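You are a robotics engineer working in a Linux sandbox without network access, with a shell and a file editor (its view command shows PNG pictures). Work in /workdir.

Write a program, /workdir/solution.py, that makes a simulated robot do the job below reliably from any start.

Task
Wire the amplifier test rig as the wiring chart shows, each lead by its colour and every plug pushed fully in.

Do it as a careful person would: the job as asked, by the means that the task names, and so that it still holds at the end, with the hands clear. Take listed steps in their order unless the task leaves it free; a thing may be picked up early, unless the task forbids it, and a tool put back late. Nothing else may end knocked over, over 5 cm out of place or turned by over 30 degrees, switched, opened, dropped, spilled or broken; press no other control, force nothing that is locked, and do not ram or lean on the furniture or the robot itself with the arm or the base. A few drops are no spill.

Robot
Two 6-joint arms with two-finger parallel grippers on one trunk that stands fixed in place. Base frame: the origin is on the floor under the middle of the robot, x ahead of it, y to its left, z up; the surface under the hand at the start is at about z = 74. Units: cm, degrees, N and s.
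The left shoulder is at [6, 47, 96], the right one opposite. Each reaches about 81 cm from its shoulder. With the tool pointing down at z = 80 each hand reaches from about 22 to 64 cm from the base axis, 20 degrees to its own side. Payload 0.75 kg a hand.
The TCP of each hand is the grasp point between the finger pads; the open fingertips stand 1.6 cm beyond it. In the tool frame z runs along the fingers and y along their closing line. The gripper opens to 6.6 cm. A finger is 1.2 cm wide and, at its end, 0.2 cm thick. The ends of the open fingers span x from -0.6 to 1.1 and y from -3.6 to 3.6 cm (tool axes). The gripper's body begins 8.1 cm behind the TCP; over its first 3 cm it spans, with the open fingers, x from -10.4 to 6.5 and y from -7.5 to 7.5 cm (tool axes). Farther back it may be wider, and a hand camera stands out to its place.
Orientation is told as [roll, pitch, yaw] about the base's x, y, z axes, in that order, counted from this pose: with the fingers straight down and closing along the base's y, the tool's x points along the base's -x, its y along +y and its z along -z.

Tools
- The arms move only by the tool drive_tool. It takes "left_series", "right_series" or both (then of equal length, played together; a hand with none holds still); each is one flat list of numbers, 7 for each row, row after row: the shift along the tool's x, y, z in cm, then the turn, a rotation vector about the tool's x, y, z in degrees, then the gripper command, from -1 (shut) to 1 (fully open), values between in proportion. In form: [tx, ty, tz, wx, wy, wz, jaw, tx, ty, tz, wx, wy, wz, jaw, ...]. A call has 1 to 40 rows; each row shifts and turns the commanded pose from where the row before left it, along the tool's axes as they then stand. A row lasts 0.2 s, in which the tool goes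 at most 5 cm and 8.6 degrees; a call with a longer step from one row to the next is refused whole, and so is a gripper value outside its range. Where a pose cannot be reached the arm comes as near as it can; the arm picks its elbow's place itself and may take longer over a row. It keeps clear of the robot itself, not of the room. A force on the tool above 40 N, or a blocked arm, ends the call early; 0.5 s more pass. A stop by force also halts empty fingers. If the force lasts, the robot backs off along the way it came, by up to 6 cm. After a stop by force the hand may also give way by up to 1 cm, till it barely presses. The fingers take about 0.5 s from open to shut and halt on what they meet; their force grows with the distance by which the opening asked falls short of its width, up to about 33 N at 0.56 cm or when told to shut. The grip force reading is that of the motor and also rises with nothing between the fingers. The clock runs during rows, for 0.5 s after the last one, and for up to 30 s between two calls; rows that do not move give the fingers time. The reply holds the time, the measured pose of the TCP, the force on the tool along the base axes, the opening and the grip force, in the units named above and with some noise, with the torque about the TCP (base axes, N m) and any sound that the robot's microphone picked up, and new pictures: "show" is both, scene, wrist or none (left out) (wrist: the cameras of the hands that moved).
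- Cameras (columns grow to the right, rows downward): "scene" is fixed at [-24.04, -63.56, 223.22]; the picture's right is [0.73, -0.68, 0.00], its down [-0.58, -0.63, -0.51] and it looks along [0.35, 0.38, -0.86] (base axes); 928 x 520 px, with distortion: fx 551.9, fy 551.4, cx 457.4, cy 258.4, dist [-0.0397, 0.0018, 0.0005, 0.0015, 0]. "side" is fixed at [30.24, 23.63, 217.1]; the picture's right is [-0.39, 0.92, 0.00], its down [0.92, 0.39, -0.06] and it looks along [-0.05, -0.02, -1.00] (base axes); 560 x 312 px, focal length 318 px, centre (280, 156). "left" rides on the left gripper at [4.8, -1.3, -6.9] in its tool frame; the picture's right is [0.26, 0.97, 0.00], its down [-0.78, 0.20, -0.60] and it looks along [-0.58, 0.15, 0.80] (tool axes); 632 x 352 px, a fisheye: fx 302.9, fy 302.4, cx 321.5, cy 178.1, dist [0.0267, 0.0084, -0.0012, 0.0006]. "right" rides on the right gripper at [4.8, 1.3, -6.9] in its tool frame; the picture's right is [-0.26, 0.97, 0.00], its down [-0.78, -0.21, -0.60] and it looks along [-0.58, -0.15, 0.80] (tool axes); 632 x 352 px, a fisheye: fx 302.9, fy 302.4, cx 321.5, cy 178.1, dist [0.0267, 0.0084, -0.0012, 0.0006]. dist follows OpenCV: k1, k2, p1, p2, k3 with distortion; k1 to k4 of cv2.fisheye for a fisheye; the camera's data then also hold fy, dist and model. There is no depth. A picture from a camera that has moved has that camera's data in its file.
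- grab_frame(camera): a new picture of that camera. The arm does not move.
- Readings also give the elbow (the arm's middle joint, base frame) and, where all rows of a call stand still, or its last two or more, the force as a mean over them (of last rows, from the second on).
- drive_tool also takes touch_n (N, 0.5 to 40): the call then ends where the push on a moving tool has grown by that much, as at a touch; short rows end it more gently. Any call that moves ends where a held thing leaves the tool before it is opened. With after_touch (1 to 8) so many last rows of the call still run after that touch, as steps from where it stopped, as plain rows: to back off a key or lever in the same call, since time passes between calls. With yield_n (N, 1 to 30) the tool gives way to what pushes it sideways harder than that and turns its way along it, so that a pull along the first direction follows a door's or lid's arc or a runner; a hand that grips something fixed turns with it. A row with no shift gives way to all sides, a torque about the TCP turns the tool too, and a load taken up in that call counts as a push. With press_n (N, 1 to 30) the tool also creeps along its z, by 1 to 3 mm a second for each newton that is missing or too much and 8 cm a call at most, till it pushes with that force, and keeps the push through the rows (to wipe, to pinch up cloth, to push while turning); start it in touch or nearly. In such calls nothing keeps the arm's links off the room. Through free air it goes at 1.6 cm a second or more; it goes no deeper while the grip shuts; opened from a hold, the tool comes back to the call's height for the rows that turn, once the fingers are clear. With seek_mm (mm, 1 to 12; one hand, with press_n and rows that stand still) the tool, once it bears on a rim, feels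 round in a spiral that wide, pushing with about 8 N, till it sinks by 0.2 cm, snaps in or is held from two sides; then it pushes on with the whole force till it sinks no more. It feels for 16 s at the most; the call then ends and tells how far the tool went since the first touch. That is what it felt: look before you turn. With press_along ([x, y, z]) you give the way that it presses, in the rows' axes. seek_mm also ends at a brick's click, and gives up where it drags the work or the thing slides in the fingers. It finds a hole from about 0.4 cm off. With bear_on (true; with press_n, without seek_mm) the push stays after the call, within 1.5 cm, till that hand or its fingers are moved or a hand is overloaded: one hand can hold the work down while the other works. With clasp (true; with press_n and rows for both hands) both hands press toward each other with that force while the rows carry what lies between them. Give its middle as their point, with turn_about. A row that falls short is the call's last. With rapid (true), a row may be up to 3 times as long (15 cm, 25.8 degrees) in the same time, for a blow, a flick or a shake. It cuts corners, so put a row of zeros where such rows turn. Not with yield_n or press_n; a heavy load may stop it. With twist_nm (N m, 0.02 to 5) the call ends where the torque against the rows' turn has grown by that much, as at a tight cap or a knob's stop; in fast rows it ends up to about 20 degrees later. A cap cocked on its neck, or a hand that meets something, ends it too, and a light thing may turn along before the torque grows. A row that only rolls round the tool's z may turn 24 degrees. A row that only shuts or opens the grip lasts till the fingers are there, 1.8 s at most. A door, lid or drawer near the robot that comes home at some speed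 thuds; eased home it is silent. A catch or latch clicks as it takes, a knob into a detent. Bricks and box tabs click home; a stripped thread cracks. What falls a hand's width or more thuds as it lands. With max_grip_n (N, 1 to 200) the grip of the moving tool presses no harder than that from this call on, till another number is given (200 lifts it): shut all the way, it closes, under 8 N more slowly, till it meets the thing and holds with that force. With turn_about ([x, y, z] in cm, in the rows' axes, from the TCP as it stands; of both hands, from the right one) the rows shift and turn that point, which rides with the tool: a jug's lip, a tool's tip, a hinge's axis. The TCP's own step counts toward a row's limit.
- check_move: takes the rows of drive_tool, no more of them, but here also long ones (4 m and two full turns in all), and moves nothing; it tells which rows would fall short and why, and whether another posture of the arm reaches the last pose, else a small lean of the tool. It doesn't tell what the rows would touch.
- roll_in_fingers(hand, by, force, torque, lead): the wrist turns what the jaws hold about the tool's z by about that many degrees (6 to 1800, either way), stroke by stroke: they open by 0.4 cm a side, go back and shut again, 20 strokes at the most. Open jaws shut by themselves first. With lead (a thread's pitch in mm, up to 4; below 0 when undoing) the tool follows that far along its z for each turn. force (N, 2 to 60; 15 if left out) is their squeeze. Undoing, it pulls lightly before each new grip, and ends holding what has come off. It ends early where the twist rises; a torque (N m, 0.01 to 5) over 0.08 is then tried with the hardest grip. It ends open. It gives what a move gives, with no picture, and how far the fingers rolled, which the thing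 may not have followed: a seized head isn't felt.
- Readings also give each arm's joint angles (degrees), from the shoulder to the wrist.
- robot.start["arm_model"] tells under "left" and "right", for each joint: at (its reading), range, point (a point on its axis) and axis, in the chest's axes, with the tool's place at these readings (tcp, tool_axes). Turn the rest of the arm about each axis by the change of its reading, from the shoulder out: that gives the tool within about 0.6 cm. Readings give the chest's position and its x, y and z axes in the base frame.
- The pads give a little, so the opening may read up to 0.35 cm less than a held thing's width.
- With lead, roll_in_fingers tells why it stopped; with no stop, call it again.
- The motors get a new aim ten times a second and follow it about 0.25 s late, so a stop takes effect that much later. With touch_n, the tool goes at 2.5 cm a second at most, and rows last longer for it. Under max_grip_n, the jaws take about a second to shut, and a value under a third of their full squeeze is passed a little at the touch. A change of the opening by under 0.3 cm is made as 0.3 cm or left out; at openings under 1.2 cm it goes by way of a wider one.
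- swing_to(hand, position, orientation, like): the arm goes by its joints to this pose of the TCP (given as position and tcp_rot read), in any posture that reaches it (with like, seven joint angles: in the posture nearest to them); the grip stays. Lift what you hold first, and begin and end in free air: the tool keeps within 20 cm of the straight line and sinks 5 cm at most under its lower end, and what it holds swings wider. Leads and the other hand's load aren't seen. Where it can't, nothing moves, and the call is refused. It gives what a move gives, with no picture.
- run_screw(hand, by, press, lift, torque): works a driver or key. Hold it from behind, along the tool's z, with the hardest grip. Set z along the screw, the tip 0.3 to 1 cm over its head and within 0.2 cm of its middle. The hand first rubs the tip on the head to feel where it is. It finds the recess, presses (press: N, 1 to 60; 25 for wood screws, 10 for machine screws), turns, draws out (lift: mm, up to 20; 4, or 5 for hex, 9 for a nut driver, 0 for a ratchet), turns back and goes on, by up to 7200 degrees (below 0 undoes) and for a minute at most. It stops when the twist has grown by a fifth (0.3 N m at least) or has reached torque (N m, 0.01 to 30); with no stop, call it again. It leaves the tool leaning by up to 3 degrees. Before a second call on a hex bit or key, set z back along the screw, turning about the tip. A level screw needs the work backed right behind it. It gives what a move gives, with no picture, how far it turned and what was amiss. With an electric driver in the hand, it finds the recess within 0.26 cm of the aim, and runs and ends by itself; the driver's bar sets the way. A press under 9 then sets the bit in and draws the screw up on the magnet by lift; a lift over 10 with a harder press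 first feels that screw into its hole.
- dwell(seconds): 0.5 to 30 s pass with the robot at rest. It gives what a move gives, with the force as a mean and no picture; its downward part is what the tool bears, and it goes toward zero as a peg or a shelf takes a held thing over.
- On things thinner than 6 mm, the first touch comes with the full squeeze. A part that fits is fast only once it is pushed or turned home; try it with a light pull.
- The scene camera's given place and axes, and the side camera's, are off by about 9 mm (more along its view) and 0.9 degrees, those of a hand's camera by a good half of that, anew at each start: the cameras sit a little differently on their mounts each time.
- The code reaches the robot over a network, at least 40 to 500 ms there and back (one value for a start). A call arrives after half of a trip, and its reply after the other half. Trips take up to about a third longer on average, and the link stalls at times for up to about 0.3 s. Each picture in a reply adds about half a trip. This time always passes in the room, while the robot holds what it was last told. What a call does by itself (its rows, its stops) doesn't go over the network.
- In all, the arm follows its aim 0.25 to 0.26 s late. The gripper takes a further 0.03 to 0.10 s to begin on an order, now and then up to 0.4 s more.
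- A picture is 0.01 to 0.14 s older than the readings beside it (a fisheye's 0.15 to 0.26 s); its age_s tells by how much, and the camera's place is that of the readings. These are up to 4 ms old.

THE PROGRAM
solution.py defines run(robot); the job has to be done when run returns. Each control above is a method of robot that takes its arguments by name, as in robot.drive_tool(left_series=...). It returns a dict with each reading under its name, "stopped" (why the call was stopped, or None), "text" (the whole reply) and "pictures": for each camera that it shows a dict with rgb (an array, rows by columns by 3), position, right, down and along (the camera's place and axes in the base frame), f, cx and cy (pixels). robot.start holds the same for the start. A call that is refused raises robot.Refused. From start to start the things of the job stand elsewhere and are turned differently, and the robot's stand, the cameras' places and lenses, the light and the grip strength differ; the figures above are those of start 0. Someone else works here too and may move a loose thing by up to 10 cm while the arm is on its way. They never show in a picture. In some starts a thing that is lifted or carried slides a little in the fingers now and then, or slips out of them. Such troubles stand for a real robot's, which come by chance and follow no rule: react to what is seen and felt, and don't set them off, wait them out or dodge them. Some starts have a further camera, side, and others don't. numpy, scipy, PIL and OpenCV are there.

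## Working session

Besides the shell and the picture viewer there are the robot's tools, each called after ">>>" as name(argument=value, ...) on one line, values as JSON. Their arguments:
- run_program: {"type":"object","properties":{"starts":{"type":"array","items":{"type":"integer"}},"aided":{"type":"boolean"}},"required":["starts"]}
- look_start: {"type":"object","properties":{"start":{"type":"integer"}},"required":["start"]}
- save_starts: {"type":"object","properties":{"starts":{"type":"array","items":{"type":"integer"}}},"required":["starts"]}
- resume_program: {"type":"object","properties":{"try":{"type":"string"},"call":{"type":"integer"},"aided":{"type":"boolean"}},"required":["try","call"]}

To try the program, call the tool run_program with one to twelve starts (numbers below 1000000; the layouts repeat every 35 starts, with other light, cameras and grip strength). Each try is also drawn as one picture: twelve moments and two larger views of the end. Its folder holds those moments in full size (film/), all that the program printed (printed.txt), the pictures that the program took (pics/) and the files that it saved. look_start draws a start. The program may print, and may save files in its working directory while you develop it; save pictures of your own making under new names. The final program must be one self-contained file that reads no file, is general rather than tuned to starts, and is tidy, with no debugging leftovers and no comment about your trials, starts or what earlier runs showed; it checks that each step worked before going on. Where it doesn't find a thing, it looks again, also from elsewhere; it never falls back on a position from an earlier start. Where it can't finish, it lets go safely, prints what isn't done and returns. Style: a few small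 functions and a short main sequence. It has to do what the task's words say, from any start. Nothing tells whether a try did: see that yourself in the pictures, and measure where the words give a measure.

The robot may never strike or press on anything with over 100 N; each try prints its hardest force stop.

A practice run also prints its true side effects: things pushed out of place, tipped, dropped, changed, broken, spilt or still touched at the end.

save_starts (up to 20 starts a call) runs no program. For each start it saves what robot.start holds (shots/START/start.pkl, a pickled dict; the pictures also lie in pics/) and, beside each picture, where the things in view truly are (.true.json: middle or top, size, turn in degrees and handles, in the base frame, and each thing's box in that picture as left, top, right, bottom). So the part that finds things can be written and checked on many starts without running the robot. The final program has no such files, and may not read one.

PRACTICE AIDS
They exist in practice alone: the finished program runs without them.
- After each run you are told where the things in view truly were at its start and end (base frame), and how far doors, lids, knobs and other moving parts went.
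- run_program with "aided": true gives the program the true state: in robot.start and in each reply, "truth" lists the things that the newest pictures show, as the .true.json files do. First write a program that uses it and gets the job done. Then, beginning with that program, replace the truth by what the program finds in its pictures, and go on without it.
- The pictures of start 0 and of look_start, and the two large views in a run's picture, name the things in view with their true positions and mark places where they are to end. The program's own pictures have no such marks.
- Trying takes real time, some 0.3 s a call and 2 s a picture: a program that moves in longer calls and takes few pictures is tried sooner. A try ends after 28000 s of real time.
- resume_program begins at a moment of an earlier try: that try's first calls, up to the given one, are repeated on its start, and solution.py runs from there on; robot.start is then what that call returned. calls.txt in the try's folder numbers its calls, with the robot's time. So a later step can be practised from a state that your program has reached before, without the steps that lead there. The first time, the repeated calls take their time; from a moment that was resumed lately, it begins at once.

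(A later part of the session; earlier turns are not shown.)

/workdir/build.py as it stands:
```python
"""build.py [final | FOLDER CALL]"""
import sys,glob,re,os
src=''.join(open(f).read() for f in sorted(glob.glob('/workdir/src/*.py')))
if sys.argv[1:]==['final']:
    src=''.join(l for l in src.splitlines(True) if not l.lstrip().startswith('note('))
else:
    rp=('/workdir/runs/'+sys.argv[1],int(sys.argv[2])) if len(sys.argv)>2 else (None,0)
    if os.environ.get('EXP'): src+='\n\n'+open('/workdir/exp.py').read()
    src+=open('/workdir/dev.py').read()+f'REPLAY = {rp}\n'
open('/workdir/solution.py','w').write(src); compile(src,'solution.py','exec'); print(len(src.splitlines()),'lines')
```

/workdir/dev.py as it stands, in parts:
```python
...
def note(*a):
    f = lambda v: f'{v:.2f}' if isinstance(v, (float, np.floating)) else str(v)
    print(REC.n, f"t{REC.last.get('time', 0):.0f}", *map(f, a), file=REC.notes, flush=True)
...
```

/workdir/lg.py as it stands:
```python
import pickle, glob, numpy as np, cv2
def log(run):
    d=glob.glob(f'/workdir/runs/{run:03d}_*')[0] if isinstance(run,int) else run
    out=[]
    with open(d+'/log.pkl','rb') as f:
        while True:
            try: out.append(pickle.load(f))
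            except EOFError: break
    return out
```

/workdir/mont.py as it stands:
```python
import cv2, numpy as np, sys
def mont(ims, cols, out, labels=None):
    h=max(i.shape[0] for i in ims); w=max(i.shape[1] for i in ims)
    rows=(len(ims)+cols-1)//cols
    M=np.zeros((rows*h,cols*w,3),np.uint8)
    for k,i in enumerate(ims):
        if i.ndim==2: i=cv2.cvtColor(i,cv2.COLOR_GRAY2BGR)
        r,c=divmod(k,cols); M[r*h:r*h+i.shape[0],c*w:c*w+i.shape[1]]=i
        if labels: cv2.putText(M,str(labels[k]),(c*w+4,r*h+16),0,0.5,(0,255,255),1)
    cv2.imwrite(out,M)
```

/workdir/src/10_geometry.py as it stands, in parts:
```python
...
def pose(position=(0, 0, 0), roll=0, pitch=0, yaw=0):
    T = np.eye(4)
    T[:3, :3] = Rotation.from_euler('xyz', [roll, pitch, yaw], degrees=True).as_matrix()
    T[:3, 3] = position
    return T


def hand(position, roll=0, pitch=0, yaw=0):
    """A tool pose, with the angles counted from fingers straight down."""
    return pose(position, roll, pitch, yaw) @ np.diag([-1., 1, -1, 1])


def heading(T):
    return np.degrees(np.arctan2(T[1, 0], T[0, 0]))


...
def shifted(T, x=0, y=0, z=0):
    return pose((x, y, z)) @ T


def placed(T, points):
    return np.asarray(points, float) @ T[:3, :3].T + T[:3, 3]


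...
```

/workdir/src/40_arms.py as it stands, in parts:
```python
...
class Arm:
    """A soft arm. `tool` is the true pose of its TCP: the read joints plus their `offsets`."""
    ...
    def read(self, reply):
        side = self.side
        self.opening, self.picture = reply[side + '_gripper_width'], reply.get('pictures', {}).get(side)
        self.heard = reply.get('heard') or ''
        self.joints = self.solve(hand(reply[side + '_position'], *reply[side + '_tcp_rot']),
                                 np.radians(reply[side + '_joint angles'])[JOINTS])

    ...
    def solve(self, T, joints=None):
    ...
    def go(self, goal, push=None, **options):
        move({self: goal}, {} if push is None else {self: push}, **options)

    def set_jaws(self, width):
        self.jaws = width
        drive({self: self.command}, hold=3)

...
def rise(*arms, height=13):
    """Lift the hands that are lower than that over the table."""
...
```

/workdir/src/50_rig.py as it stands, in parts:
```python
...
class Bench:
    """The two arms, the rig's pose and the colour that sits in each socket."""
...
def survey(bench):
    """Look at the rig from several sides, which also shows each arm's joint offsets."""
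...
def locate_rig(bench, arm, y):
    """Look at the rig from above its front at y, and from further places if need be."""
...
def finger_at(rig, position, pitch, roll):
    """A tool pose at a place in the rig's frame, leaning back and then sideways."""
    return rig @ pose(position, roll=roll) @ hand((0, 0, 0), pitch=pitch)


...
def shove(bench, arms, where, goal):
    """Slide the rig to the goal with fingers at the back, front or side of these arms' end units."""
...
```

>>> run_program(starts=[7,33,34], aided=true)

```text
start 7: the program ran to its end; ended at 209 s after 134 calls; force stops 0; side effects: rig was pushed out of place; wash tee was pushed out of place; picture: runs/026_start7/film.png
truly, at the start (base frame, cm): patch lead middle [27.5, 55.3, 74.2]; banana plug middle [24.8, 44.2, 74.6], turned 180.0 degrees; banana plug middle [28.6, 44.2, 74.6], turned 180.0 degrees; patch lead middle [17.3, 69.9, 74.1]; banana plug middle [20.4, 59.0, 74.6], turned -154.0 degrees; banana plug middle [23.9, 60.6, 74.6], turned -154.0 degrees; patch lead middle [46.0, 62.7, 74.2]; banana plug middle [38.1, 54.5, 74.6], turned 145.0 degrees; banana plug middle [41.2, 52.3, 74.6], turned 145.0 degrees; patch lead middle [22.6, -79.5, 74.2]; jack plug middle [21.4, -68.3, 74.6], turned -4.0 degrees; jack plug middle [25.2, -68.5, 74.6], turned -4.0 degrees; patch lead middle [30.8, -78.3, 74.2]; banana plug middle [29.4, -67.0, 74.6], turned -3.0 degrees; banana plug middle [33.2, -67.1, 74.6], turned -3.0 degrees; patch lead middle [38.5, -81.3, 74.2]
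truly, at the end (base frame, cm): patch lead middle [28.2, 59.6, 74.2]; banana plug middle [24.7, 45.5, 74.6], turned 179.0 degrees; banana plug middle [29.9, 54.0, 74.6], turned 134.0 degrees; patch lead middle [17.3, 69.9, 74.1]; banana plug middle [20.4, 59.0, 74.6], turned -154.0 degrees; banana plug middle [23.9, 60.6, 74.6], turned -154.0 degrees; patch lead middle [46.5, 63.8, 74.3]; banana plug middle [38.0, 56.1, 74.6], turned 137.0 degrees; banana plug middle [41.0, 54.0, 74.6], turned 146.0 degrees; patch lead middle [22.6, -79.5, 74.2]; jack plug middle [21.4, -68.3, 74.6], turned -4.0 degrees; jack plug middle [25.2, -68.5, 74.6], turned -4.0 degrees; patch lead middle [30.8, -78.3, 74.2]; banana plug middle [29.4, -67.0, 74.6], turned -3.0 degrees; banana plug middle [33.2, -67.1, 74.6], turned -3.0 degrees; patch lead middle [38.5, -81.3, 74.2]
Traceback (most recent call last):
  File "solution.py", line 861, in run
    try: _run(REC)
         ~~~~^^^^^
  File "solution.py", line 791, in run
    slide_rig(bench, station(bench, arm))
    ~~~~~~~~~^^^^^^^^^^^^^^^^^^^^^^^^^^^^
  File "solution.py", line 758, in slide_rig
    raise Hitch('the rig could not be moved')
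<run_path>.Hitch: the rig could not be moved

calls 134 sim 208.8 real 704

start 33: the program ran to its end; ended at 196 s after 114 calls; force stops 12, the hardest at 40 N; side effects: none; picture: runs/026_start33/film.png
truly, at the start (base frame, cm): patch lead middle [34.2, 90.7, 74.2]; banana plug middle [32.7, 79.4, 74.6], turned -178.0 degrees; banana plug middle [36.5, 79.5, 74.6], turned -178.0 degrees; patch lead middle [40.3, 76.8, 74.2]; banana plug middle [34.2, 67.2, 74.6], turned 157.0 degrees; banana plug middle [37.7, 65.7, 74.6], turned 157.0 degrees; patch lead middle [51.5, 87.6, 74.2]; banana plug middle [46.1, 77.5, 74.6], turned 161.0 degrees; banana plug middle [49.7, 76.3, 74.6], turned 161.0 degrees; patch lead middle [30.2, -57.1, 74.2]; jack plug middle [28.4, -46.0, 74.6], turned 0.0 degrees; jack plug middle [32.2, -46.0, 74.6], turned 0.0 degrees; patch lead middle [40.9, -61.7, 74.4]; banana plug middle [34.1, -52.8, 74.6], turned 24.0 degrees; banana plug middle [37.4, -50.8, 74.6], turned 22.0 degrees; patch lead middle [43.3, -61.5, 74.4]
truly, at the end (base frame, cm): patch lead middle [34.2, 90.7, 74.2]; banana plug middle [32.7, 79.4, 74.6], turned -178.0 degrees; banana plug middle [36.5, 79.5, 74.6], turned -178.0 degrees; patch lead middle [40.3, 76.8, 74.2]; banana plug middle [34.2, 67.2, 74.6], turned 157.0 degrees; banana plug middle [37.7, 65.7, 74.6], turned 157.0 degrees; patch lead middle [51.5, 87.6, 74.2]; banana plug middle [46.1, 77.5, 74.6], turned 161.0 degrees; banana plug middle [49.7, 76.3, 74.6], turned 161.0 degrees; patch lead middle [30.2, -57.1, 74.2]; jack plug middle [28.4, -46.0, 74.6], turned 0.0 degrees; jack plug middle [32.2, -46.0, 74.6], turned 0.0 degrees; patch lead middle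 [40.9, -61.7, 74.4]; banana plug middle [34.1, -52.8, 74.6], turned 24.0 degrees; banana plug middle [37.4, -50.8, 74.6], turned 22.0 degrees; patch lead middle [43.3, -61.5, 74.4]
Traceback (most recent call last):
  File "solution.py", line 861, in run
    try: _run(REC)
         ~~~~^^^^^
  File "solution.py", line 791, in run
    slide_rig(bench, station(bench, arm))
    ~~~~~~~~~^^^^^^^^^^^^^^^^^^^^^^^^^^^^
  File "solution.py", line 758, in slide_rig
    raise Hitch('the rig could not be moved')
<run_path>.Hitch: the rig could not be moved

calls 114 sim 195.5 real 334

start 34: the program ran to its end; ended at 211 s after 126 calls; force stops 0; side effects: rig was pushed out of place; wash tee was pushed out of place; picture: runs/026_start34/film.png
truly, at the start (base frame, cm): patch lead middle [37.9, 65.3, 74.4]; banana plug middle [32.3, 55.6, 74.6], turned 158.0 degrees; banana plug middle [35.8, 54.2, 74.6], turned 158.0 degrees; patch lead middle [24.0, 82.4, 74.2]; banana plug middle [21.8, 71.2, 74.6], turned 179.0 degrees; banana plug middle [25.6, 71.2, 74.6], turned 179.0 degrees; patch lead middle [32.4, 78.4, 74.2]; banana plug middle [33.5, 67.1, 74.6], turned -165.0 degrees; banana plug middle [37.2, 68.1, 74.6], turned -165.0 degrees; patch lead middle [16.8, -73.7, 74.2]; jack plug middle [15.1, -62.5, 74.6], turned -10.0 degrees; jack plug middle [18.8, -63.1, 74.6], turned -10.0 degrees; patch lead middle [26.9, -66.8, 74.2]; banana plug middle [22.8, -56.1, 74.6], turned 11.0 degrees; banana plug middle [26.6, -55.4, 74.6], turned 11.0 degrees; patch lead middle [37.2, -70.5, 74.2]
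truly, at the end (base frame, cm): patch lead middle [38.1, 66.7, 74.4]; banana plug middle [32.1, 56.6, 74.6], turned 153.0 degrees; banana plug middle [35.6, 56.5, 74.6], turned 150.0 degrees; patch lead middle [24.0, 82.4, 74.2]; banana plug middle [21.8, 71.2, 74.6], turned 179.0 degrees; banana plug middle [25.6, 71.2, 74.6], turned 179.0 degrees; patch lead middle [32.4, 78.4, 74.2]; banana plug middle [33.5, 67.1, 74.6], turned -165.0 degrees; banana plug middle [37.2, 68.1, 74.6], turned -165.0 degrees; patch lead middle [16.8, -73.7, 74.2]; patch lead middle [26.9, -66.8, 74.2]; banana plug middle [22.8, -56.1, 74.6], turned 11.0 degrees; banana plug middle [26.6, -55.4, 74.6], turned 11.0 degrees; patch lead middle [37.2, -70.5, 74.2]; banana plug middle [30.7, -61.2, 74.6], turned 25.0 degrees; amplifier test rig middle [29.0, -13.9, 78.8], turned -88.0 degrees
Traceback (most recent call last):
  File "solution.py", line 861, in run
    try: _run(REC)
         ~~~~^^^^^
  File "solution.py", line 791, in run
    slide_rig(bench, station(bench, arm))
    ~~~~~~~~~^^^^^^^^^^^^^^^^^^^^^^^^^^^^
  File "solution.py", line 758, in slide_rig
    raise Hitch('the rig could not be moved')
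<run_path>.Hitch: the rig could not be moved

calls 126 sim 210.8 real 746
```

```bash
cd /workdir && for s in 7 34; do echo "## $s"; sed -n '/ home /,$p' runs/026_start$s/notes.txt | grep "slide miss\|STOP\|TEXT\|home\|brace\|HITCH" | cut -c1-110 | head -19; done; sed -n '/ home /,$p' runs/026_start33/notes.txt | grep -v rigfit | sed 's/ w .* F / F /' | cut -c1-170 | head -12
```

```text
## 7
7 t30 home [45.6  -7.97 74.  ] -0.02
7 t30 slide miss [ -9.61 -16.99] -6.53
15 t46 slide miss [-0.16  0.22] -6.71
23 t59 slide miss [-0.74  0.84] -0.95
30 t72 brace 20.24 [ 0.22 -0.4  -0.66] [12.  5. -4.]
38 t84 brace 20.24 [ 0.37 -0.33 -0.43] [17. 12. -2.]
38 t84 slide miss [-7.41  8.15] 28.09
48 t101 slide miss [-0.72  8.53] 27.76
56 t117 slide miss [2.9  6.95] 0.71
59 t122 TEXT left hand out of reach, approached as far as the arm can: row 1 (row 1: the arm would meet the ro
62 t126 slide miss [2.59 6.86] 0.56
67 t132 TEXT left hand out of reach, approached as far as the arm can: row 1 (row 1: the arm would meet the ro
70 t135 slide miss [2.61 6.91] 0.55
75 t141 TEXT left hand out of reach, approached as far as the arm can: row 1 (row 1: the arm would meet the ro
78 t144 slide miss [2.58 6.88] 0.54
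83 t150 TEXT left hand out of reach, approached as far as the arm can: row 1 (row 1: the arm would meet the ro
86 t154 slide miss [2.61 6.9 ] 0.58
91 t159 TEXT left hand out of reach, approached as far as the arm can: row 1 (row 1: the arm would meet the ro
94 t163 slide miss [2.63 6.87] 0.58
## 34
8 t32 home [41.08  2.21 73.99] 0.05
8 t32 slide miss [-16.97  -7.03] 12.29
16 t48 slide miss [-0.86 -0.48] 12.23
24 t63 slide miss [ 1.13 -0.08] 0.97
31 t76 brace -20.17 [ 0.53  0.27 -0.27] [ 20. -19.  -4.]
39 t89 brace -20.17 [ 0.77  0.52 -0.64] [ 25. -17.  -6.]
39 t89 slide miss [11.2  -9.89] -28.15
49 t106 slide miss [11.76  0.18] -28.12
57 t123 slide miss [11.35 -3.04] -0.35
65 t136 slide miss [11.66 -0.63] -0.38
67 t140 TEXT right hand out of reach, approached as far as the arm can: row 2 (row 2: the arm would meet the r
70 t144 slide miss [11.69 -0.69] -0.40
74 t148 TEXT right hand out of reach, approached as far as the arm can: row 2 (row 2: the arm would meet the r
77 t152 slide miss [11.51 -0.55] -0.40
81 t157 TEXT right hand out of reach, approached as far as the arm can: row 2 (row 2: the arm would meet the r
84 t160 slide miss [11.59 -0.61] -0.44
88 t165 TEXT right hand out of reach, approached as far as the arm can: row 2 (row 2: the arm would meet the r
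91 t169 slide miss [11.72 -0.67] -0.42
95 t173 TEXT right hand out of reach, approached as far as the arm can: row 2 (row 2: the arm would meet the r
7 t29 home [51.61 11.92 74.  ] -0.56
7 t29 slide miss [-17.34 -15.27] 2.58
8 t32 move l [ 63.4  42.6  87.4  -0.4 -19.7  -0.1] err [ 0.16 -0.16 -0.01 -0.4   0.27  0.34] F [-18.   1.  -1.] lag [ 0.3  0.1 -0.4 -0.1  0.4  0.6]
8 t32 move r [ 62.8 -19.3  87.1  -0.7 -19.7  -0.4] err [ 0.15 -0.14 -0.34 -0.62  0.34 -0.02] F [-26. -15.  -3.] lag [ 0.2  0.6 -0.8 -0.8  0.6  0.1]
9 t34 move l [ 65.6  42.8  83.9  -0.4 -19.6  -0.2] err [ 0.13 -0.01 -0.14 -0.39  0.39  0.21] F [-18.   0.   3.] lag [ 0.2  0.2 -0.4  0.1  1.   0.2]
9 t34 move r [ 65.  -19.4  83.5  -0.6 -19.6  -0.3] err [ 0.07 -0.19 -0.49 -0.59  0.44  0.02] F [-29. -15.   1.] lag [ 0.2  0.8 -0.9 -0.7  0.6  0. ]
10 t35 move l [ 65.5  42.7  81.2   0.5 -19.9  -1.6] err [ 0.03 -0.09 -0.18  0.5   0.1  -0.84] F [ 4. -0.  4.] lag [-0.1 -0.1 -0.5  0.2  0.4 -0.1]
10 t35 move r [ 64.9 -19.2  81.   -0.4 -20.   -0.7] err [ 0.02 -0.   -0.37 -0.33  0.03 -0.25] F [9. 4. 4.] lag [-0.1  0.3 -0.9 -1.   0.5  0.1]
11 t36 move l [ 64.6  42.8  80.4   0.3 -19.1  -0.5] err [-0.01  0.02 -1.    0.25  0.88  0.13] F [18. -1. -5.] lag [ 0.3  2.4 -1.1  0.1  0.6  0. ]
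11 t36 move r [ 64.4 -19.3  80.6  -0.5 -20.2  -0.6] err [ 0.39 -0.14 -0.81 -0.45 -0.18 -0.24] F [35. 17. -4.] lag [-0.4  2.8 -2.2 -1.1  0.5 -0.1]
12 t38 STOPPED stopped in row 2 (right hand): the force on the tool passed its limit at 40 N (the readings are from after the stop); the commanded pose is now the me
13 t39 move l [ 64.6  42.7  87.2   0.2 -20.   -0.4] err [ 0.05 -0.15  0.22  0.03 -0.42  0.08] F [-1.  1. -8.] lag [-0.1  2.2  0.7  0.1 -0.6 -0. ]
```

View /workdir/runs/026_start7/film.png

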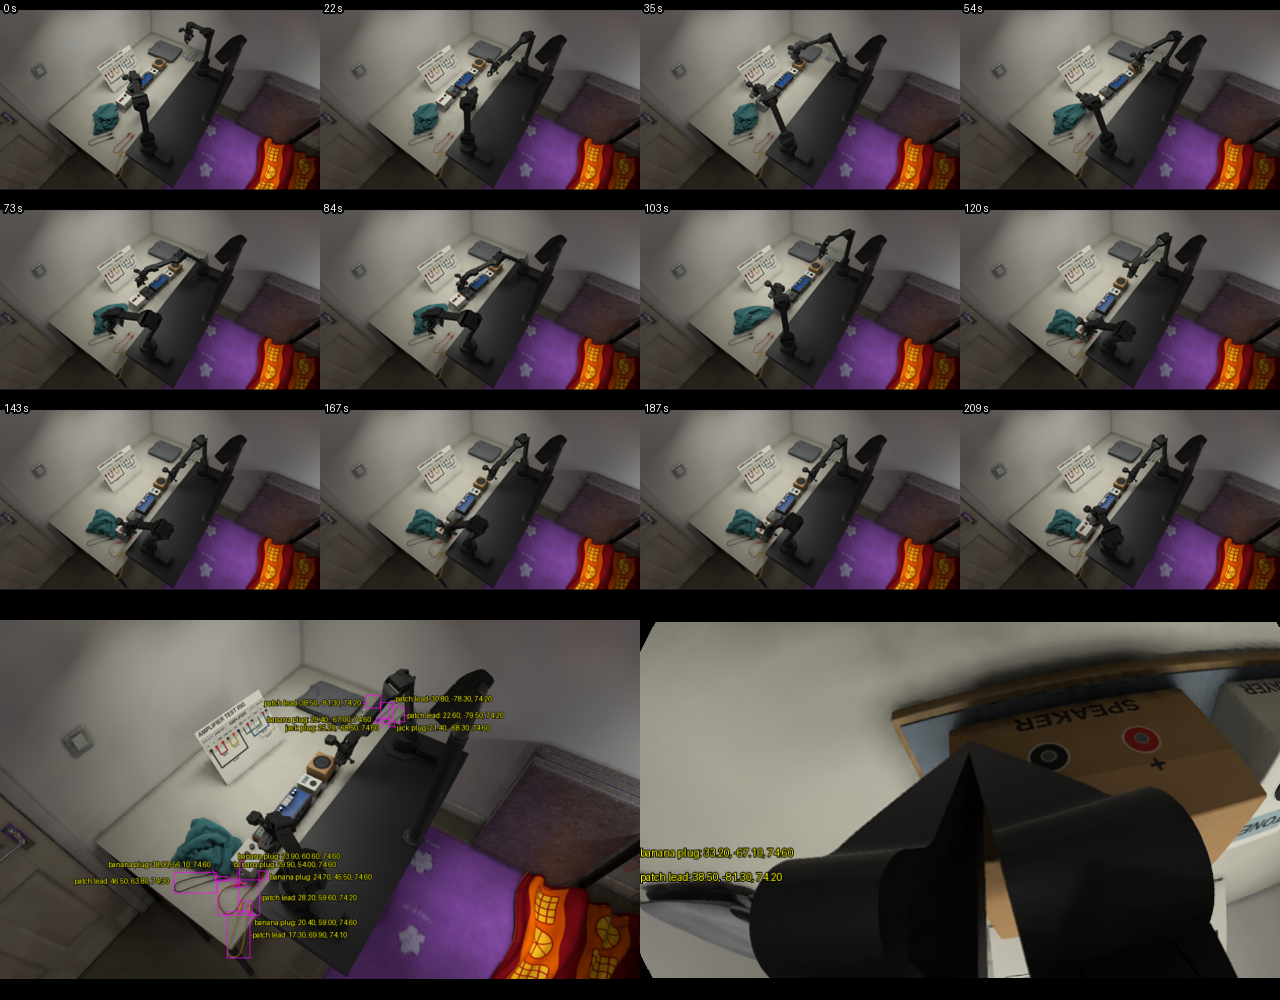

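```bash
cd /workdir && cat > e3.py <<'EOF'
from lg import *
import sys
for d in sys.argv[1:]:
    L=log('runs/'+d); last={}
    print('##',d)
    for i,(n,k,r) in enumerate(L):
        for t in r.get('truth',[]) if r.get('pictures') else []:
            if 'shirt' in t['name'] or 'rig' in t['name']:
                c=np.array(t['centre'])
                if t['name'] not in last or np.linalg.norm(c-last[t['name']])>.6:
                    if 'shirt' in t['name']: print(i,t['name'][:12],c,t.get('size'),t.get('yaw'))
                    last[t['name']]=c
EOF
python e3.py 026_start7 026_start34 026_start33 025_start34; python - <<'EOF'
from lg import *
L=log('/workdir/runs/026_start7')
for n,k,r in L:
    for t in r.get('truth',[]):
        if 'teal' in t['name']: print({a:b for a,b in t.items() if a not in('boxes',)}); raise SystemExit
EOF
```

```text
## 026_start7
## 026_start34
6 teal t-shirt [49.4 53.7 77.6] None None
## 026_start33
## 025_start34
6 teal t-shirt [49.4 53.7 77.6] None None
```

```bash
cd /workdir && ls runs/026_start7/film | head -14 | tr '\n' ' '; python - <<'EOF'
import cv2,glob,numpy as np
from mont import *
ims=[];lab=[]
for s in (7,34):
    F=sorted(glob.glob(f'runs/026_start{s}/film/*'))
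    F=[f for f in F if f.endswith(('png','jpg'))]
    for f in [F[i] for i in (0,2,3,5,6,7)]:
        im=cv2.imread(f); h,w=im.shape[:2]
        hsv=cv2.cvtColor(cv2.imread(F[0]),cv2.COLOR_BGR2HSV); m=(abs(hsv[...,0].astype(int)-92)<8)&(hsv[...,1]>100)
        ys,xs=np.nonzero(cv2.erode(m.astype(np.uint8),np.ones((5,5)))); cx,cy=int(np.median(xs)),int(np.median(ys))
        c=im[max(0,cy-int(h*.2)):cy+int(h*.2),max(0,cx-int(h*.2)):cx+int(h*.2)]
        ims.append(cv2.resize(c,(280,280),interpolation=cv2.INTER_CUBIC)); lab.append(f.split('/')[-1][:14])
mont(ims,6,'v/a.png',lab)
EOF
```

```text
00_0s.png 01_22s.png 02_35s.png 03_54s.png 04_73s.png 05_84s.png 06_103s.png 07_120s.png 08_143s.png 09_167s.png 10_187s.png 11_209s.png 
```

View /workdir/v/a.png

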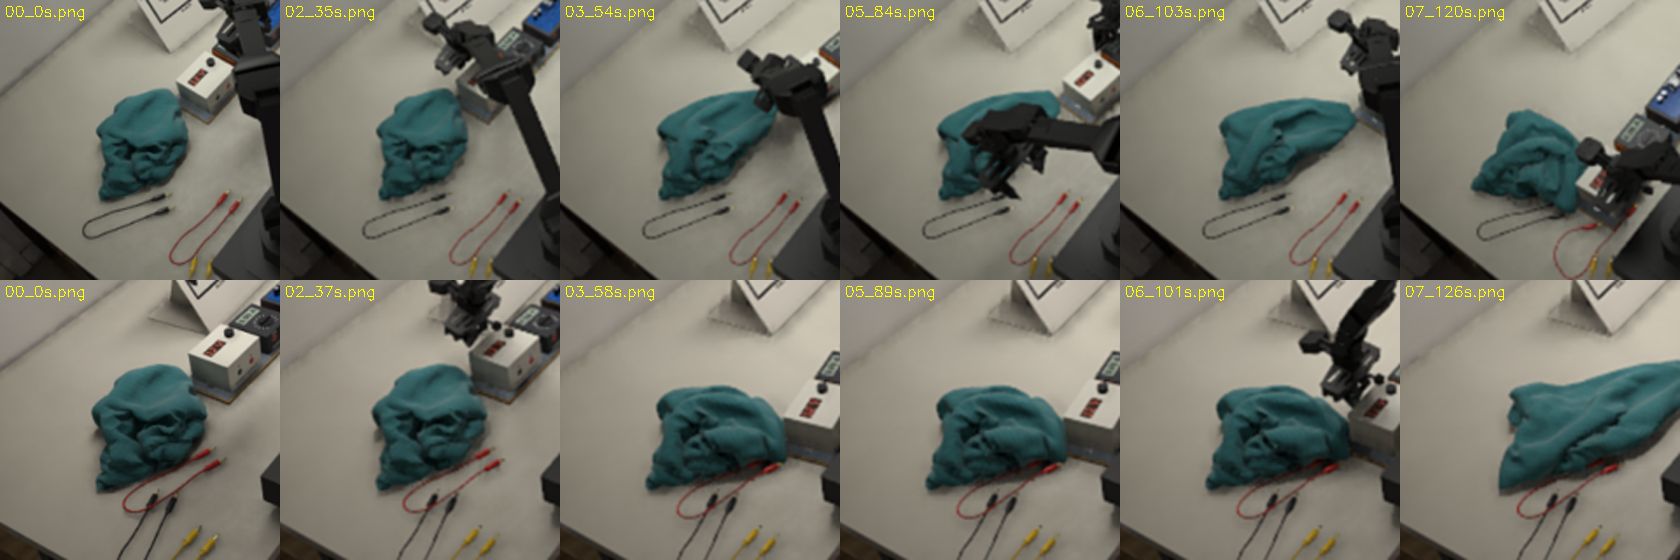

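```bash
cd /workdir && python - <<'EOF'
import cv2,glob,numpy as np
from mont import *
ims=[];lab=[]
for i in (0,-1):
  for s in (0,7,13,20,28,33):
    F=sorted(glob.glob(f'runs/024_start{s}/film/*'))
    f=F[i] if i==0 else F[8]
    im=cv2.imread(f); h,w=im.shape[:2]
    hsv=cv2.cvtColor(cv2.imread(F[0]),cv2.COLOR_BGR2HSV); m=(abs(hsv[...,0].astype(int)-92)<8)&(hsv[...,1]>100)
    ys,xs=np.nonzero(cv2.erode(m.astype(np.uint8),np.ones((3,3)))); cx,cy=int(np.median(xs)),int(np.median(ys))
    c=im[max(0,cy-int(h*.16)):cy+int(h*.16),max(0,cx-int(h*.16)):cx+int(h*.16)]
    ims.append(cv2.resize(c,(250,250),interpolation=cv2.INTER_CUBIC)); lab.append(str(s)+' '+f.split('/')[-1][:7])
mont(ims,6,'v/a.png',lab)
EOF
```

```text
(no output)
```

View /workdir/v/a.png

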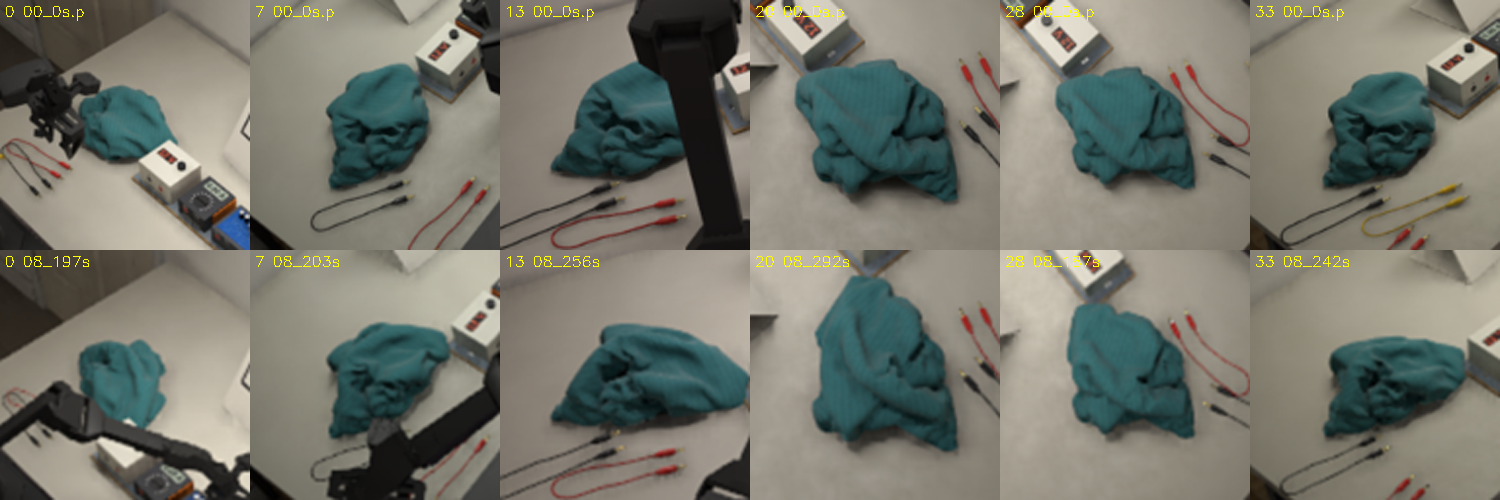

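```bash
cd /workdir
python - <<'EOF'
from lg import *; from mont import *
ims=[];lab=[]
for d,ks in (('026_start34',(6,7)),('026_start7',(5,6)),('025_start0',(5,6))):
    L=log('runs/'+d)
    for k in ks:
        p=L[k][2]['pictures']['left']['rgb'][::-1,::-1,::-1]
        ims.append(np.clip((p/255.)**.7*255,0,255).astype(np.uint8)); lab.append(d+' '+str(k))
mont(ims[:4],2,'v/a.png',lab)
EOF
```

```text
(no output)
```

View /workdir/v/a.png

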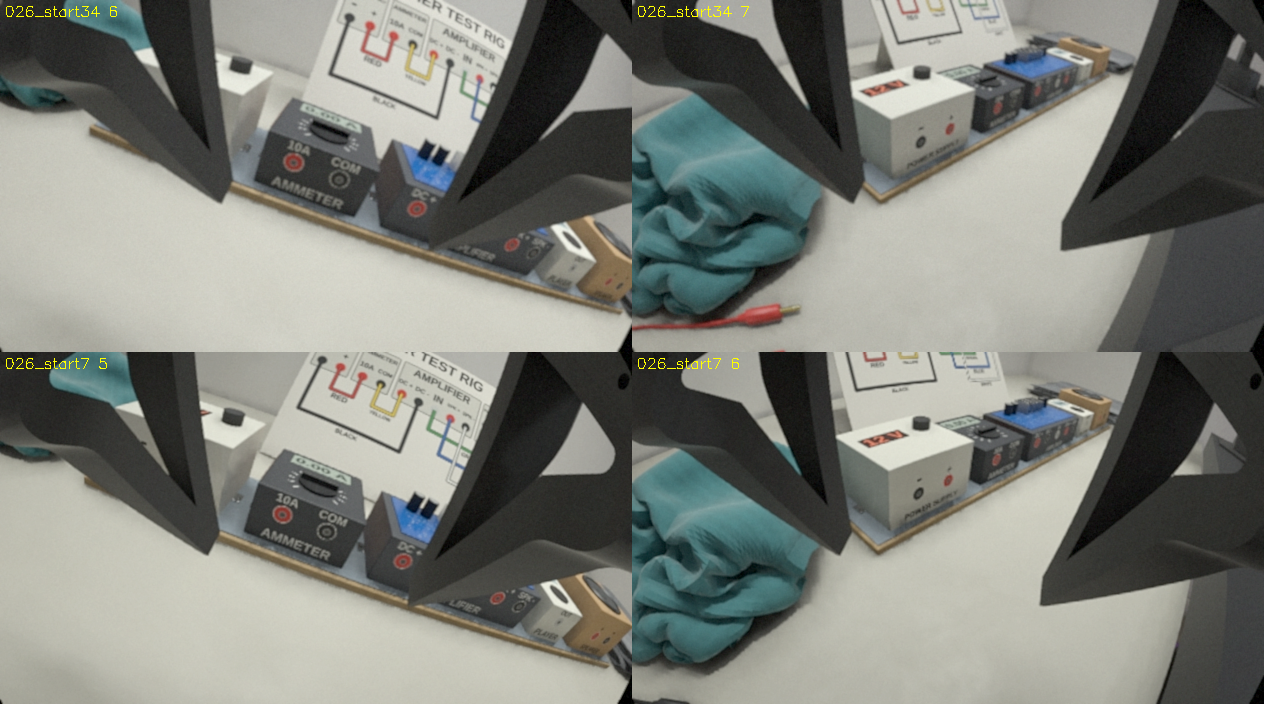

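```bash
cd /workdir && cat > exp.py <<'EOF'
def run(robot):
    bench = Bench(robot); L, R = bench.arms
    survey(bench)
    def looks():
        L.jaws = 6.6
        rise(L, height=17)
        L.go(bench.rig @ hand((7, 40, 15), pitch=10), look=True)
        L.go(bench.rig @ hand((10, 44, 13), pitch=0, yaw=-90), look=True)
        L.go(bench.rig @ hand((5, 39, 12), pitch=-10), look=True)
    looks()
    shove(bench, bench.arms, 'back', shifted(bench.rig, x=-6))
    locate_rig(bench, L, 24)
    looks()
EOF
EXP=1 python build.py
```

```text
852 lines
```

>>> run_program(starts=[7])

```text
start 7: the program ran to its end; ended at 64 s after 22 calls; force stops 0; side effects: none; picture: runs/027_start7/film.png
truly, at the start (base frame, cm): patch lead middle [27.5, 55.3, 74.2]; banana plug middle [24.8, 44.2, 74.6], turned 180.0 degrees; banana plug middle [28.6, 44.2, 74.6], turned 180.0 degrees; patch lead middle [17.3, 69.9, 74.1]; banana plug middle [20.4, 59.0, 74.6], turned -154.0 degrees; banana plug middle [23.9, 60.6, 74.6], turned -154.0 degrees; patch lead middle [46.0, 62.7, 74.2]; banana plug middle [38.1, 54.5, 74.6], turned 145.0 degrees; banana plug middle [41.2, 52.3, 74.6], turned 145.0 degrees; patch lead middle [22.6, -79.5, 74.2]; jack plug middle [21.4, -68.3, 74.6], turned -4.0 degrees; jack plug middle [25.2, -68.5, 74.6], turned -4.0 degrees; patch lead middle [30.8, -78.3, 74.2]; banana plug middle [29.4, -67.0, 74.6], turned -3.0 degrees; banana plug middle [33.2, -67.1, 74.6], turned -3.0 degrees; patch lead middle [38.5, -81.3, 74.2]
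truly, at the end (base frame, cm): patch lead middle [27.5, 55.3, 74.2]; banana plug middle [24.8, 44.2, 74.6], turned 180.0 degrees; banana plug middle [28.6, 44.2, 74.6], turned 180.0 degrees; patch lead middle [17.3, 69.9, 74.1]; banana plug middle [20.4, 59.0, 74.6], turned -154.0 degrees; banana plug middle [23.9, 60.6, 74.6], turned -154.0 degrees; patch lead middle [46.0, 62.7, 74.2]; banana plug middle [38.1, 54.5, 74.6], turned 145.0 degrees; banana plug middle [41.2, 52.3, 74.6], turned 145.0 degrees; patch lead middle [22.6, -79.5, 74.2]; jack plug middle [21.4, -68.3, 74.6], turned -4.0 degrees; jack plug middle [25.2, -68.5, 74.6], turned -4.0 degrees; patch lead middle [30.8, -78.3, 74.2]; banana plug middle [29.4, -67.0, 74.6], turned -3.0 degrees; banana plug middle [33.2, -67.1, 74.6], turned -3.0 degrees; patch lead middle [38.5, -81.3, 74.2]
calls 22 sim 64.3 real 199
```

```bash
cd /workdir && python - <<'EOF'
from lg import *; from mont import *
L=log(27); ks=[i for i,l in enumerate(L) if l[2].get('pictures')]; print(ks)
ims=[];lab=[]
for k in ks[-7:-4]+ks[-3:]:
    p=L[k][2]['pictures']['left']['rgb'][::-1,::-1,::-1][20:330,130:500]
    ims.append(cv2.resize(np.clip((p/255.)**.7*255,0,255).astype(np.uint8),None,fx=1.25,fy=1.25)); lab.append(str(k))
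mont(ims,3,'v/a.png',lab)
EOF
```

```text
[0, 1, 2, 3, 4, 5, 6, 7, 9, 10, 11, 19, 20, 21, 22]
```

View /workdir/v/a.png

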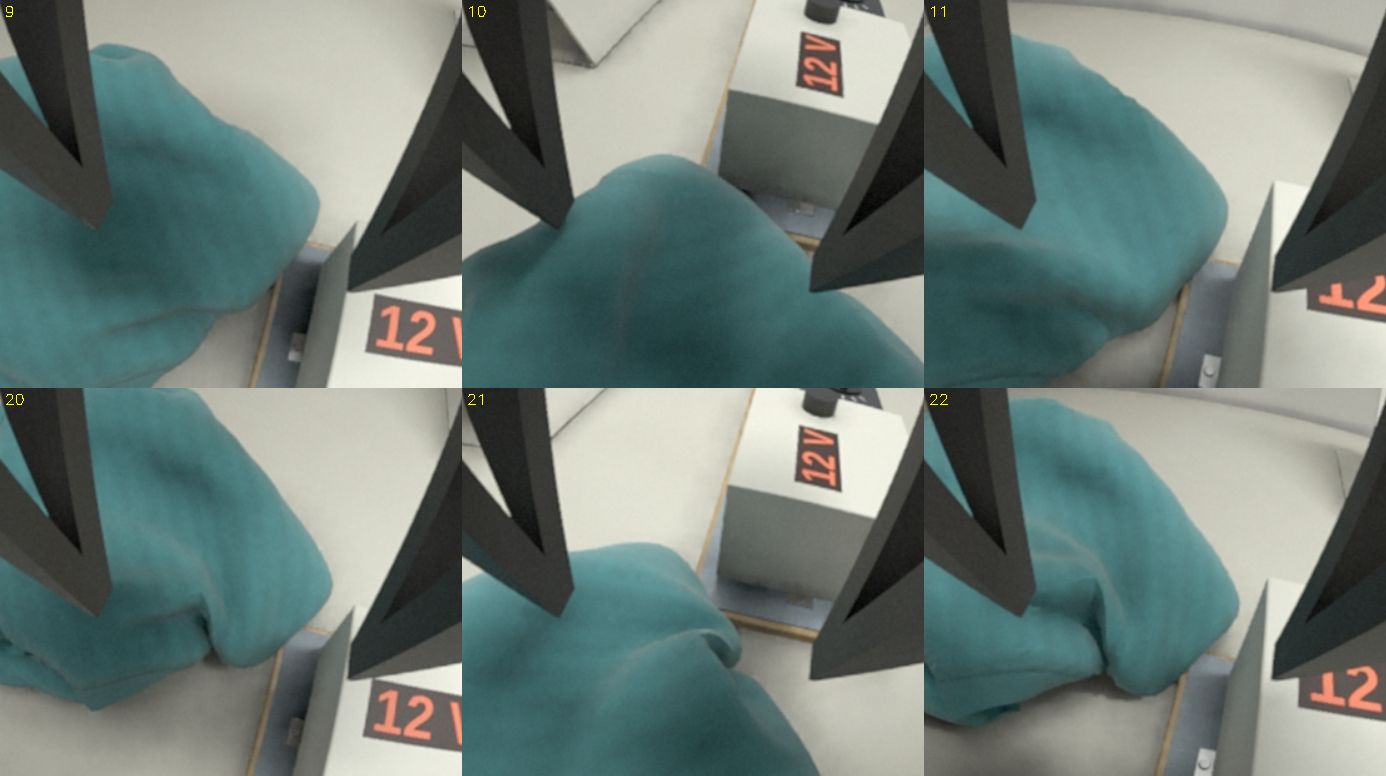

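```bash
cd /workdir && cat > e4.py <<'EOF'
from lg import *
import glob
D=[]
for d in glob.glob('runs/02[56]_*'):
    for n,k,r in log(d):
        if n=='drive_tool' and not r['stopped']:
            for s in ('left','right'):
                if s+'_series' in k and r[s+'_position'][2]>83: D.append((r[s+'_joint angles'][3],np.linalg.norm(r[s+'_ft_force'])))
D=np.array(D)
for a in range(30,130,10):
    m=(D[:,0]>=a)&(D[:,0]<a+10)
    if m.sum(): print(a,m.sum(),np.percentile(D[m,1],[50,90,100]).round())
exec(''.join(open(f).read() for f in sorted(glob.glob('/workdir/src/*.py'))))
class Rb: start=log(27)[0][2]
R=Arm(Rb,'right')
for x0,y0 in ((51.6,12),(54,12),(52,0)):
  for Y,p,r in ((31,-20,0),(33.5,-20,15),(33.5,-25,15),(33.5,-25,25),(33.5,-30,25)):
    T=finger_at(pose((x0,y0,74)),(12.5,-Y,7.4),p,r); print(x0,y0,Y,p,r,np.degrees(R.solve(T)).round(),placed(T,(4.8,1.3,-6.9)).round(1)-(x0,y0,74))
for y0 in (-12,-14.5,-17):
  for p,r in ((-12,30),(-15,40)):
    T=finger_at(pose((35,y0,74)),(12.4,20.2,5.6),p,r); print('brace',y0,p,r,np.degrees(R.solve(T)).round(),placed(T,(4.8,1.3,-6.9)).round(1)-(35,y0,74))
  for r in (0,10,20,30):
    T=pose((35-2.75,-y0-1.24,78.24),roll=r)@hand((1.2,0,1.1),pitch=-15); print(' IN',r,np.degrees(R.solve(T)).round()[[1,2,4]],end='')
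  print()
EOF
python e4.py
cat > exp.py <<'EOF'
def run(robot):
    bench = Bench(robot); L, R = bench.arms
    survey(bench)
    def looks():
        L.jaws = 6.6
        rise(L, height=15)
        L.go(bench.rig @ hand((7, 39, 14), pitch=-5), look=True)
    def at(x, y, z): return bench.rig @ hand((x, y, z), pitch=-15)
    looks()
    L.jaws = 3.5
    L.go(at(13, 42.5, 10))
    L.go(at(13, 42.5, 2.2), speed=1.5)
    L.go(at(13, 42.5, 1.8), push=(0, 0, -3), speed=.5)
    L.set_jaws(0)
    note('pinch', L.opening)
    L.go(at(15, 46.5, 2.6), speed=.7, look=True)
    L.set_jaws(3)
    L.go(at(15, 46.5, 10), speed=2)
    looks()
    locate_rig(bench, L, 24)
    note(bench.rig[:3, 3] - bench.home[:3, 3], heading(bench.rig))
    shove(bench, bench.arms, 'back', shifted(bench.rig, x=-8))
    locate_rig(bench, L, 24)
    bench.rig = bench.home
    looks()
EOF
EXP=1 python build.py 027_start7 7
```

```text
30 9 [11. 31. 33.]
40 8 [28. 32. 32.]
50 10 [30. 31. 31.]
60 18 [ 9. 18. 18.]
70 26 [17. 19. 19.]
80 14 [16. 18. 20.]
90 27 [14. 16. 16.]
100 41 [13. 15. 16.]
110 50 [10. 14. 15.]
120 90 [ 9. 13. 14.]
51.6 12 31 -20 0 [ 29.  60.  41. -11.  62.  32.] [  5.6 -29.7  12.2]
51.6 12 33.5 -20 15 [22. 51. 59.  8. 46. 20.] [  5.6 -33.5  12.4]
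51.6 12 33.5 -25 15 [23. 49. 65.  5. 37. 23.] [  5.2 -33.3  11.8]
51.6 12 33.5 -25 25 [20. 48. 70. 24. 32.  8.] [  5.2 -34.1  11.8]
51.6 12 33.5 -30 25 [21. 46. 75. 24. 24.  8.] [  4.9 -33.8  11.2]
54 12 31 -20 0 [28. 74. 13. -9. 75. 28.] [  5.6 -29.7  12.2]
54 12 33.5 -20 15 [21. 57. 47.  8. 51. 20.] [  5.6 -33.5  12.4]
54 12 33.5 -25 15 [22. 54. 55.  5. 42. 22.] [  5.2 -33.3  11.8]
54 12 33.5 -25 25 [19. 52. 61. 22. 37. 10.] [  5.2 -34.1  11.8]
54 12 33.5 -30 25 [20. 50. 66. 22. 28. 10.] [  4.9 -33.8  11.2]
52 0 31 -20 0 [17. 48. 64. -8. 49. 21.] [  5.6 -29.7  12.2]
52 0 33.5 -20 15 [ 9. 45. 71. 16. 42.  2.] [  5.6 -33.5  12.4]
52 0 33.5 -25 15 [10. 43. 77. 17. 34.  2.] [  5.2 -33.3  11.8]
52 0 33.5 -25 25 [  7.  43.  79.  36.  34. -14.] [  5.2 -34.1  11.8]
52 0 33.5 -30 25 [  7.  42.  84.  42.  26. -20.] [  4.9 -33.8  11.2]
brace -12 -12 30 [51. 64. 40. 12. 46. 48.] [ 6.3 18.5 11.2]
brace -12 -15 40 [50. 58. 56. 26. 28. 36.] [ 6.  17.7 10.6]
 IN 0 [84. -5. 95.] IN 10 [62. 40. 63.] IN 20 [54. 59. 44.] IN 30 [49. 71. 27.]
brace -14.5 -12 30 [49. 58. 52. 15. 40. 43.] [ 6.3 18.5 11.2]
brace -14.5 -15 40 [48. 54. 64. 33. 24. 28.] [ 6.  17.7 10.6]
 IN 0 [68. 28. 77.] IN 10 [84. -4. 85.] IN 20 [60. 46. 50.] IN 30 [54. 62. 31.]
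brace -17 -12 30 [47. 54. 61. 18. 36. 39.] [ 6.3 18.5 11.2]
brace -17 -15 40 [46. 51. 72. 40. 22. 19.] [ 6.  17.7 10.6]
 IN 0 [69. 27. 79.] IN 10 [85. -6. 85.] IN 20 [70. 26. 60.] IN 30 [59. 50. 37.]
864 lines
```

>>> resume_program(try="027_start7", call=7, aided=true)

```text
start 7: the program ran to its end; ended at 77 s after 21 calls; force stops 0; side effects: none; picture: runs/028_start7/film.png
truly, at the start (base frame, cm): patch lead middle [27.5, 55.3, 74.2]; banana plug middle [24.8, 44.2, 74.6], turned 180.0 degrees; banana plug middle [28.6, 44.2, 74.6], turned 180.0 degrees; patch lead middle [17.3, 69.9, 74.1]; banana plug middle [20.4, 59.0, 74.6], turned -154.0 degrees; banana plug middle [23.9, 60.6, 74.6], turned -154.0 degrees; patch lead middle [46.0, 62.7, 74.2]; banana plug middle [38.1, 54.5, 74.6], turned 145.0 degrees; banana plug middle [41.2, 52.3, 74.6], turned 145.0 degrees; patch lead middle [22.6, -79.5, 74.2]; jack plug middle [21.4, -68.3, 74.6], turned -4.0 degrees; jack plug middle [25.2, -68.5, 74.6], turned -4.0 degrees; patch lead middle [30.8, -78.3, 74.2]; banana plug middle [29.4, -67.0, 74.6], turned -3.0 degrees; banana plug middle [33.2, -67.1, 74.6], turned -3.0 degrees; patch lead middle [38.5, -81.3, 74.2]
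truly, at the end (base frame, cm): patch lead middle [27.5, 55.3, 74.2]; banana plug middle [24.8, 44.2, 74.6], turned 180.0 degrees; banana plug middle [28.6, 44.2, 74.6], turned 180.0 degrees; patch lead middle [17.3, 69.9, 74.1]; banana plug middle [20.4, 59.0, 74.6], turned -154.0 degrees; banana plug middle [23.9, 60.6, 74.6], turned -154.0 degrees; patch lead middle [46.0, 62.7, 74.2]; banana plug middle [38.1, 54.5, 74.6], turned 145.0 degrees; banana plug middle [41.2, 52.3, 74.6], turned 145.0 degrees; patch lead middle [22.6, -79.5, 74.2]; jack plug middle [21.4, -68.3, 74.6], turned -4.0 degrees; jack plug middle [25.2, -68.5, 74.6], turned -4.0 degrees; patch lead middle [30.8, -78.3, 74.2]; banana plug middle [29.4, -67.0, 74.6], turned -3.0 degrees; banana plug middle [33.2, -67.1, 74.6], turned -3.0 degrees; patch lead middle [38.5, -81.3, 74.2]
calls 28 sim 76.5 real 578
```

```bash
cd /workdir && sed -n '/^8 /,$p' runs/028_*/notes.txt | grep -v rigfit | sed 's/ lag.*//' | cut -c1-150 | head -14; cat > e5.py <<'EOF'
from lg import *; from mont import *
import sys
L=log('runs/'+sys.argv[1]); ks=[i for i,l in enumerate(L) if 'left' in l[2].get('pictures',{}) and i>7]; print(ks)
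ims=[];lab=[]
for k in [ks[i] for i in eval(sys.argv[2])]:
    p=L[k][2]['pictures']['left']['rgb'][::-1,::-1,::-1][20:330,130:500]
    ims.append(np.clip((p/255.)**.7*255,0,255).astype(np.uint8)); lab.append(str(k))
mont(ims,4,'v/a.png',lab)
EOF
python e5.py $(basename runs/028_*) "[0,1,2,-1]"
```

```text
8 t40 move l [ 36.8  23.7  89.    9.9 -20.1  -0.2] err [ 0.   -0.15  0.03  0.03  0.6  -0.08] w 6.60 F [-1.  1. -9.]
9 t42 move l [52.5 30.9 88.2 -0.9 -4.7  0.3] err [-0.13 -0.11  0.24 -0.91  0.33  0.23] w 6.60 F [-15.   6.  -1.]
10 t43 move l [ 58.6  34.6  84.1  -0.2 -14.9  -0.3] err [ 0.03  0.14  0.06 -0.22  0.13 -0.3 ] w 3.50 F [-17.   4.   2.]
11 t45 move l [ 59.   34.2  77.   -0.4 -16.1  -0.3] err [ 0.36 -0.3   0.77 -0.41 -1.11 -0.37] w 3.50 F [-3.  1.  7.]
12 t47 move l [ 58.9  34.3  76.7  -0.4 -15.9   0. ] err [ 0.33 -0.25  0.93 -0.4  -0.91 -0.07] w 3.50 F [-10.   3.  17.]
13 t50 pinch 0.34
14 t52 move l [ 60.6  37.7  76.9  -1.2 -14.8   0.2] err [-0.03 -0.81  0.29 -1.15  0.2  -0.06] w 0.31 F [-18.   0.   5.]
16 t56 move l [ 60.4  39.2  83.1   0.3 -13.7   0.6] err [-0.19  0.69 -0.87  0.24  1.3   0.67] w 3.01 F [ 7. -2. -6.]
17 t57 move l [ 60.1  39.3  87.8   1.2 -12.5  -0.3] err [-0.26  0.11 -1.16  0.97  1.19 -0.63] w 6.60 F [-3.  0. -8.]
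18 t58 move l [52.6 30.5 87.8 -0.6 -4.   0.1] err [-0.01 -0.49 -0.24 -0.6   1.03  0.04] w 6.60 F [18. -6. -3.]
19 t60 move l [40.2 16.4 91.3  1.1 -4.3 -0. ] err [-0.39  0.41 -0.71  1.11  0.7   0.1 ] w 6.60 F [ 3. -3. -6.]
19 t60 [ 0.   -0.02 -0.  ] -0.03
20 t62 move l [ 57.   23.2  87.7   0.1 -20.   -0.5] err [ 0.08  0.23  0.31  0.13 -0.03 -0.43] w 0.00 F [-15.   9.   1.]
20 t62 move r [ 56.7 -39.2  87.3  -0.5 -19.9   0.1] err [-0.17 -0.14 -0.06 -0.5   0.14 -0.08] w 0.00 F [-14.  -1.  -0.]
[9, 14, 18, 19, 27, 28]
```

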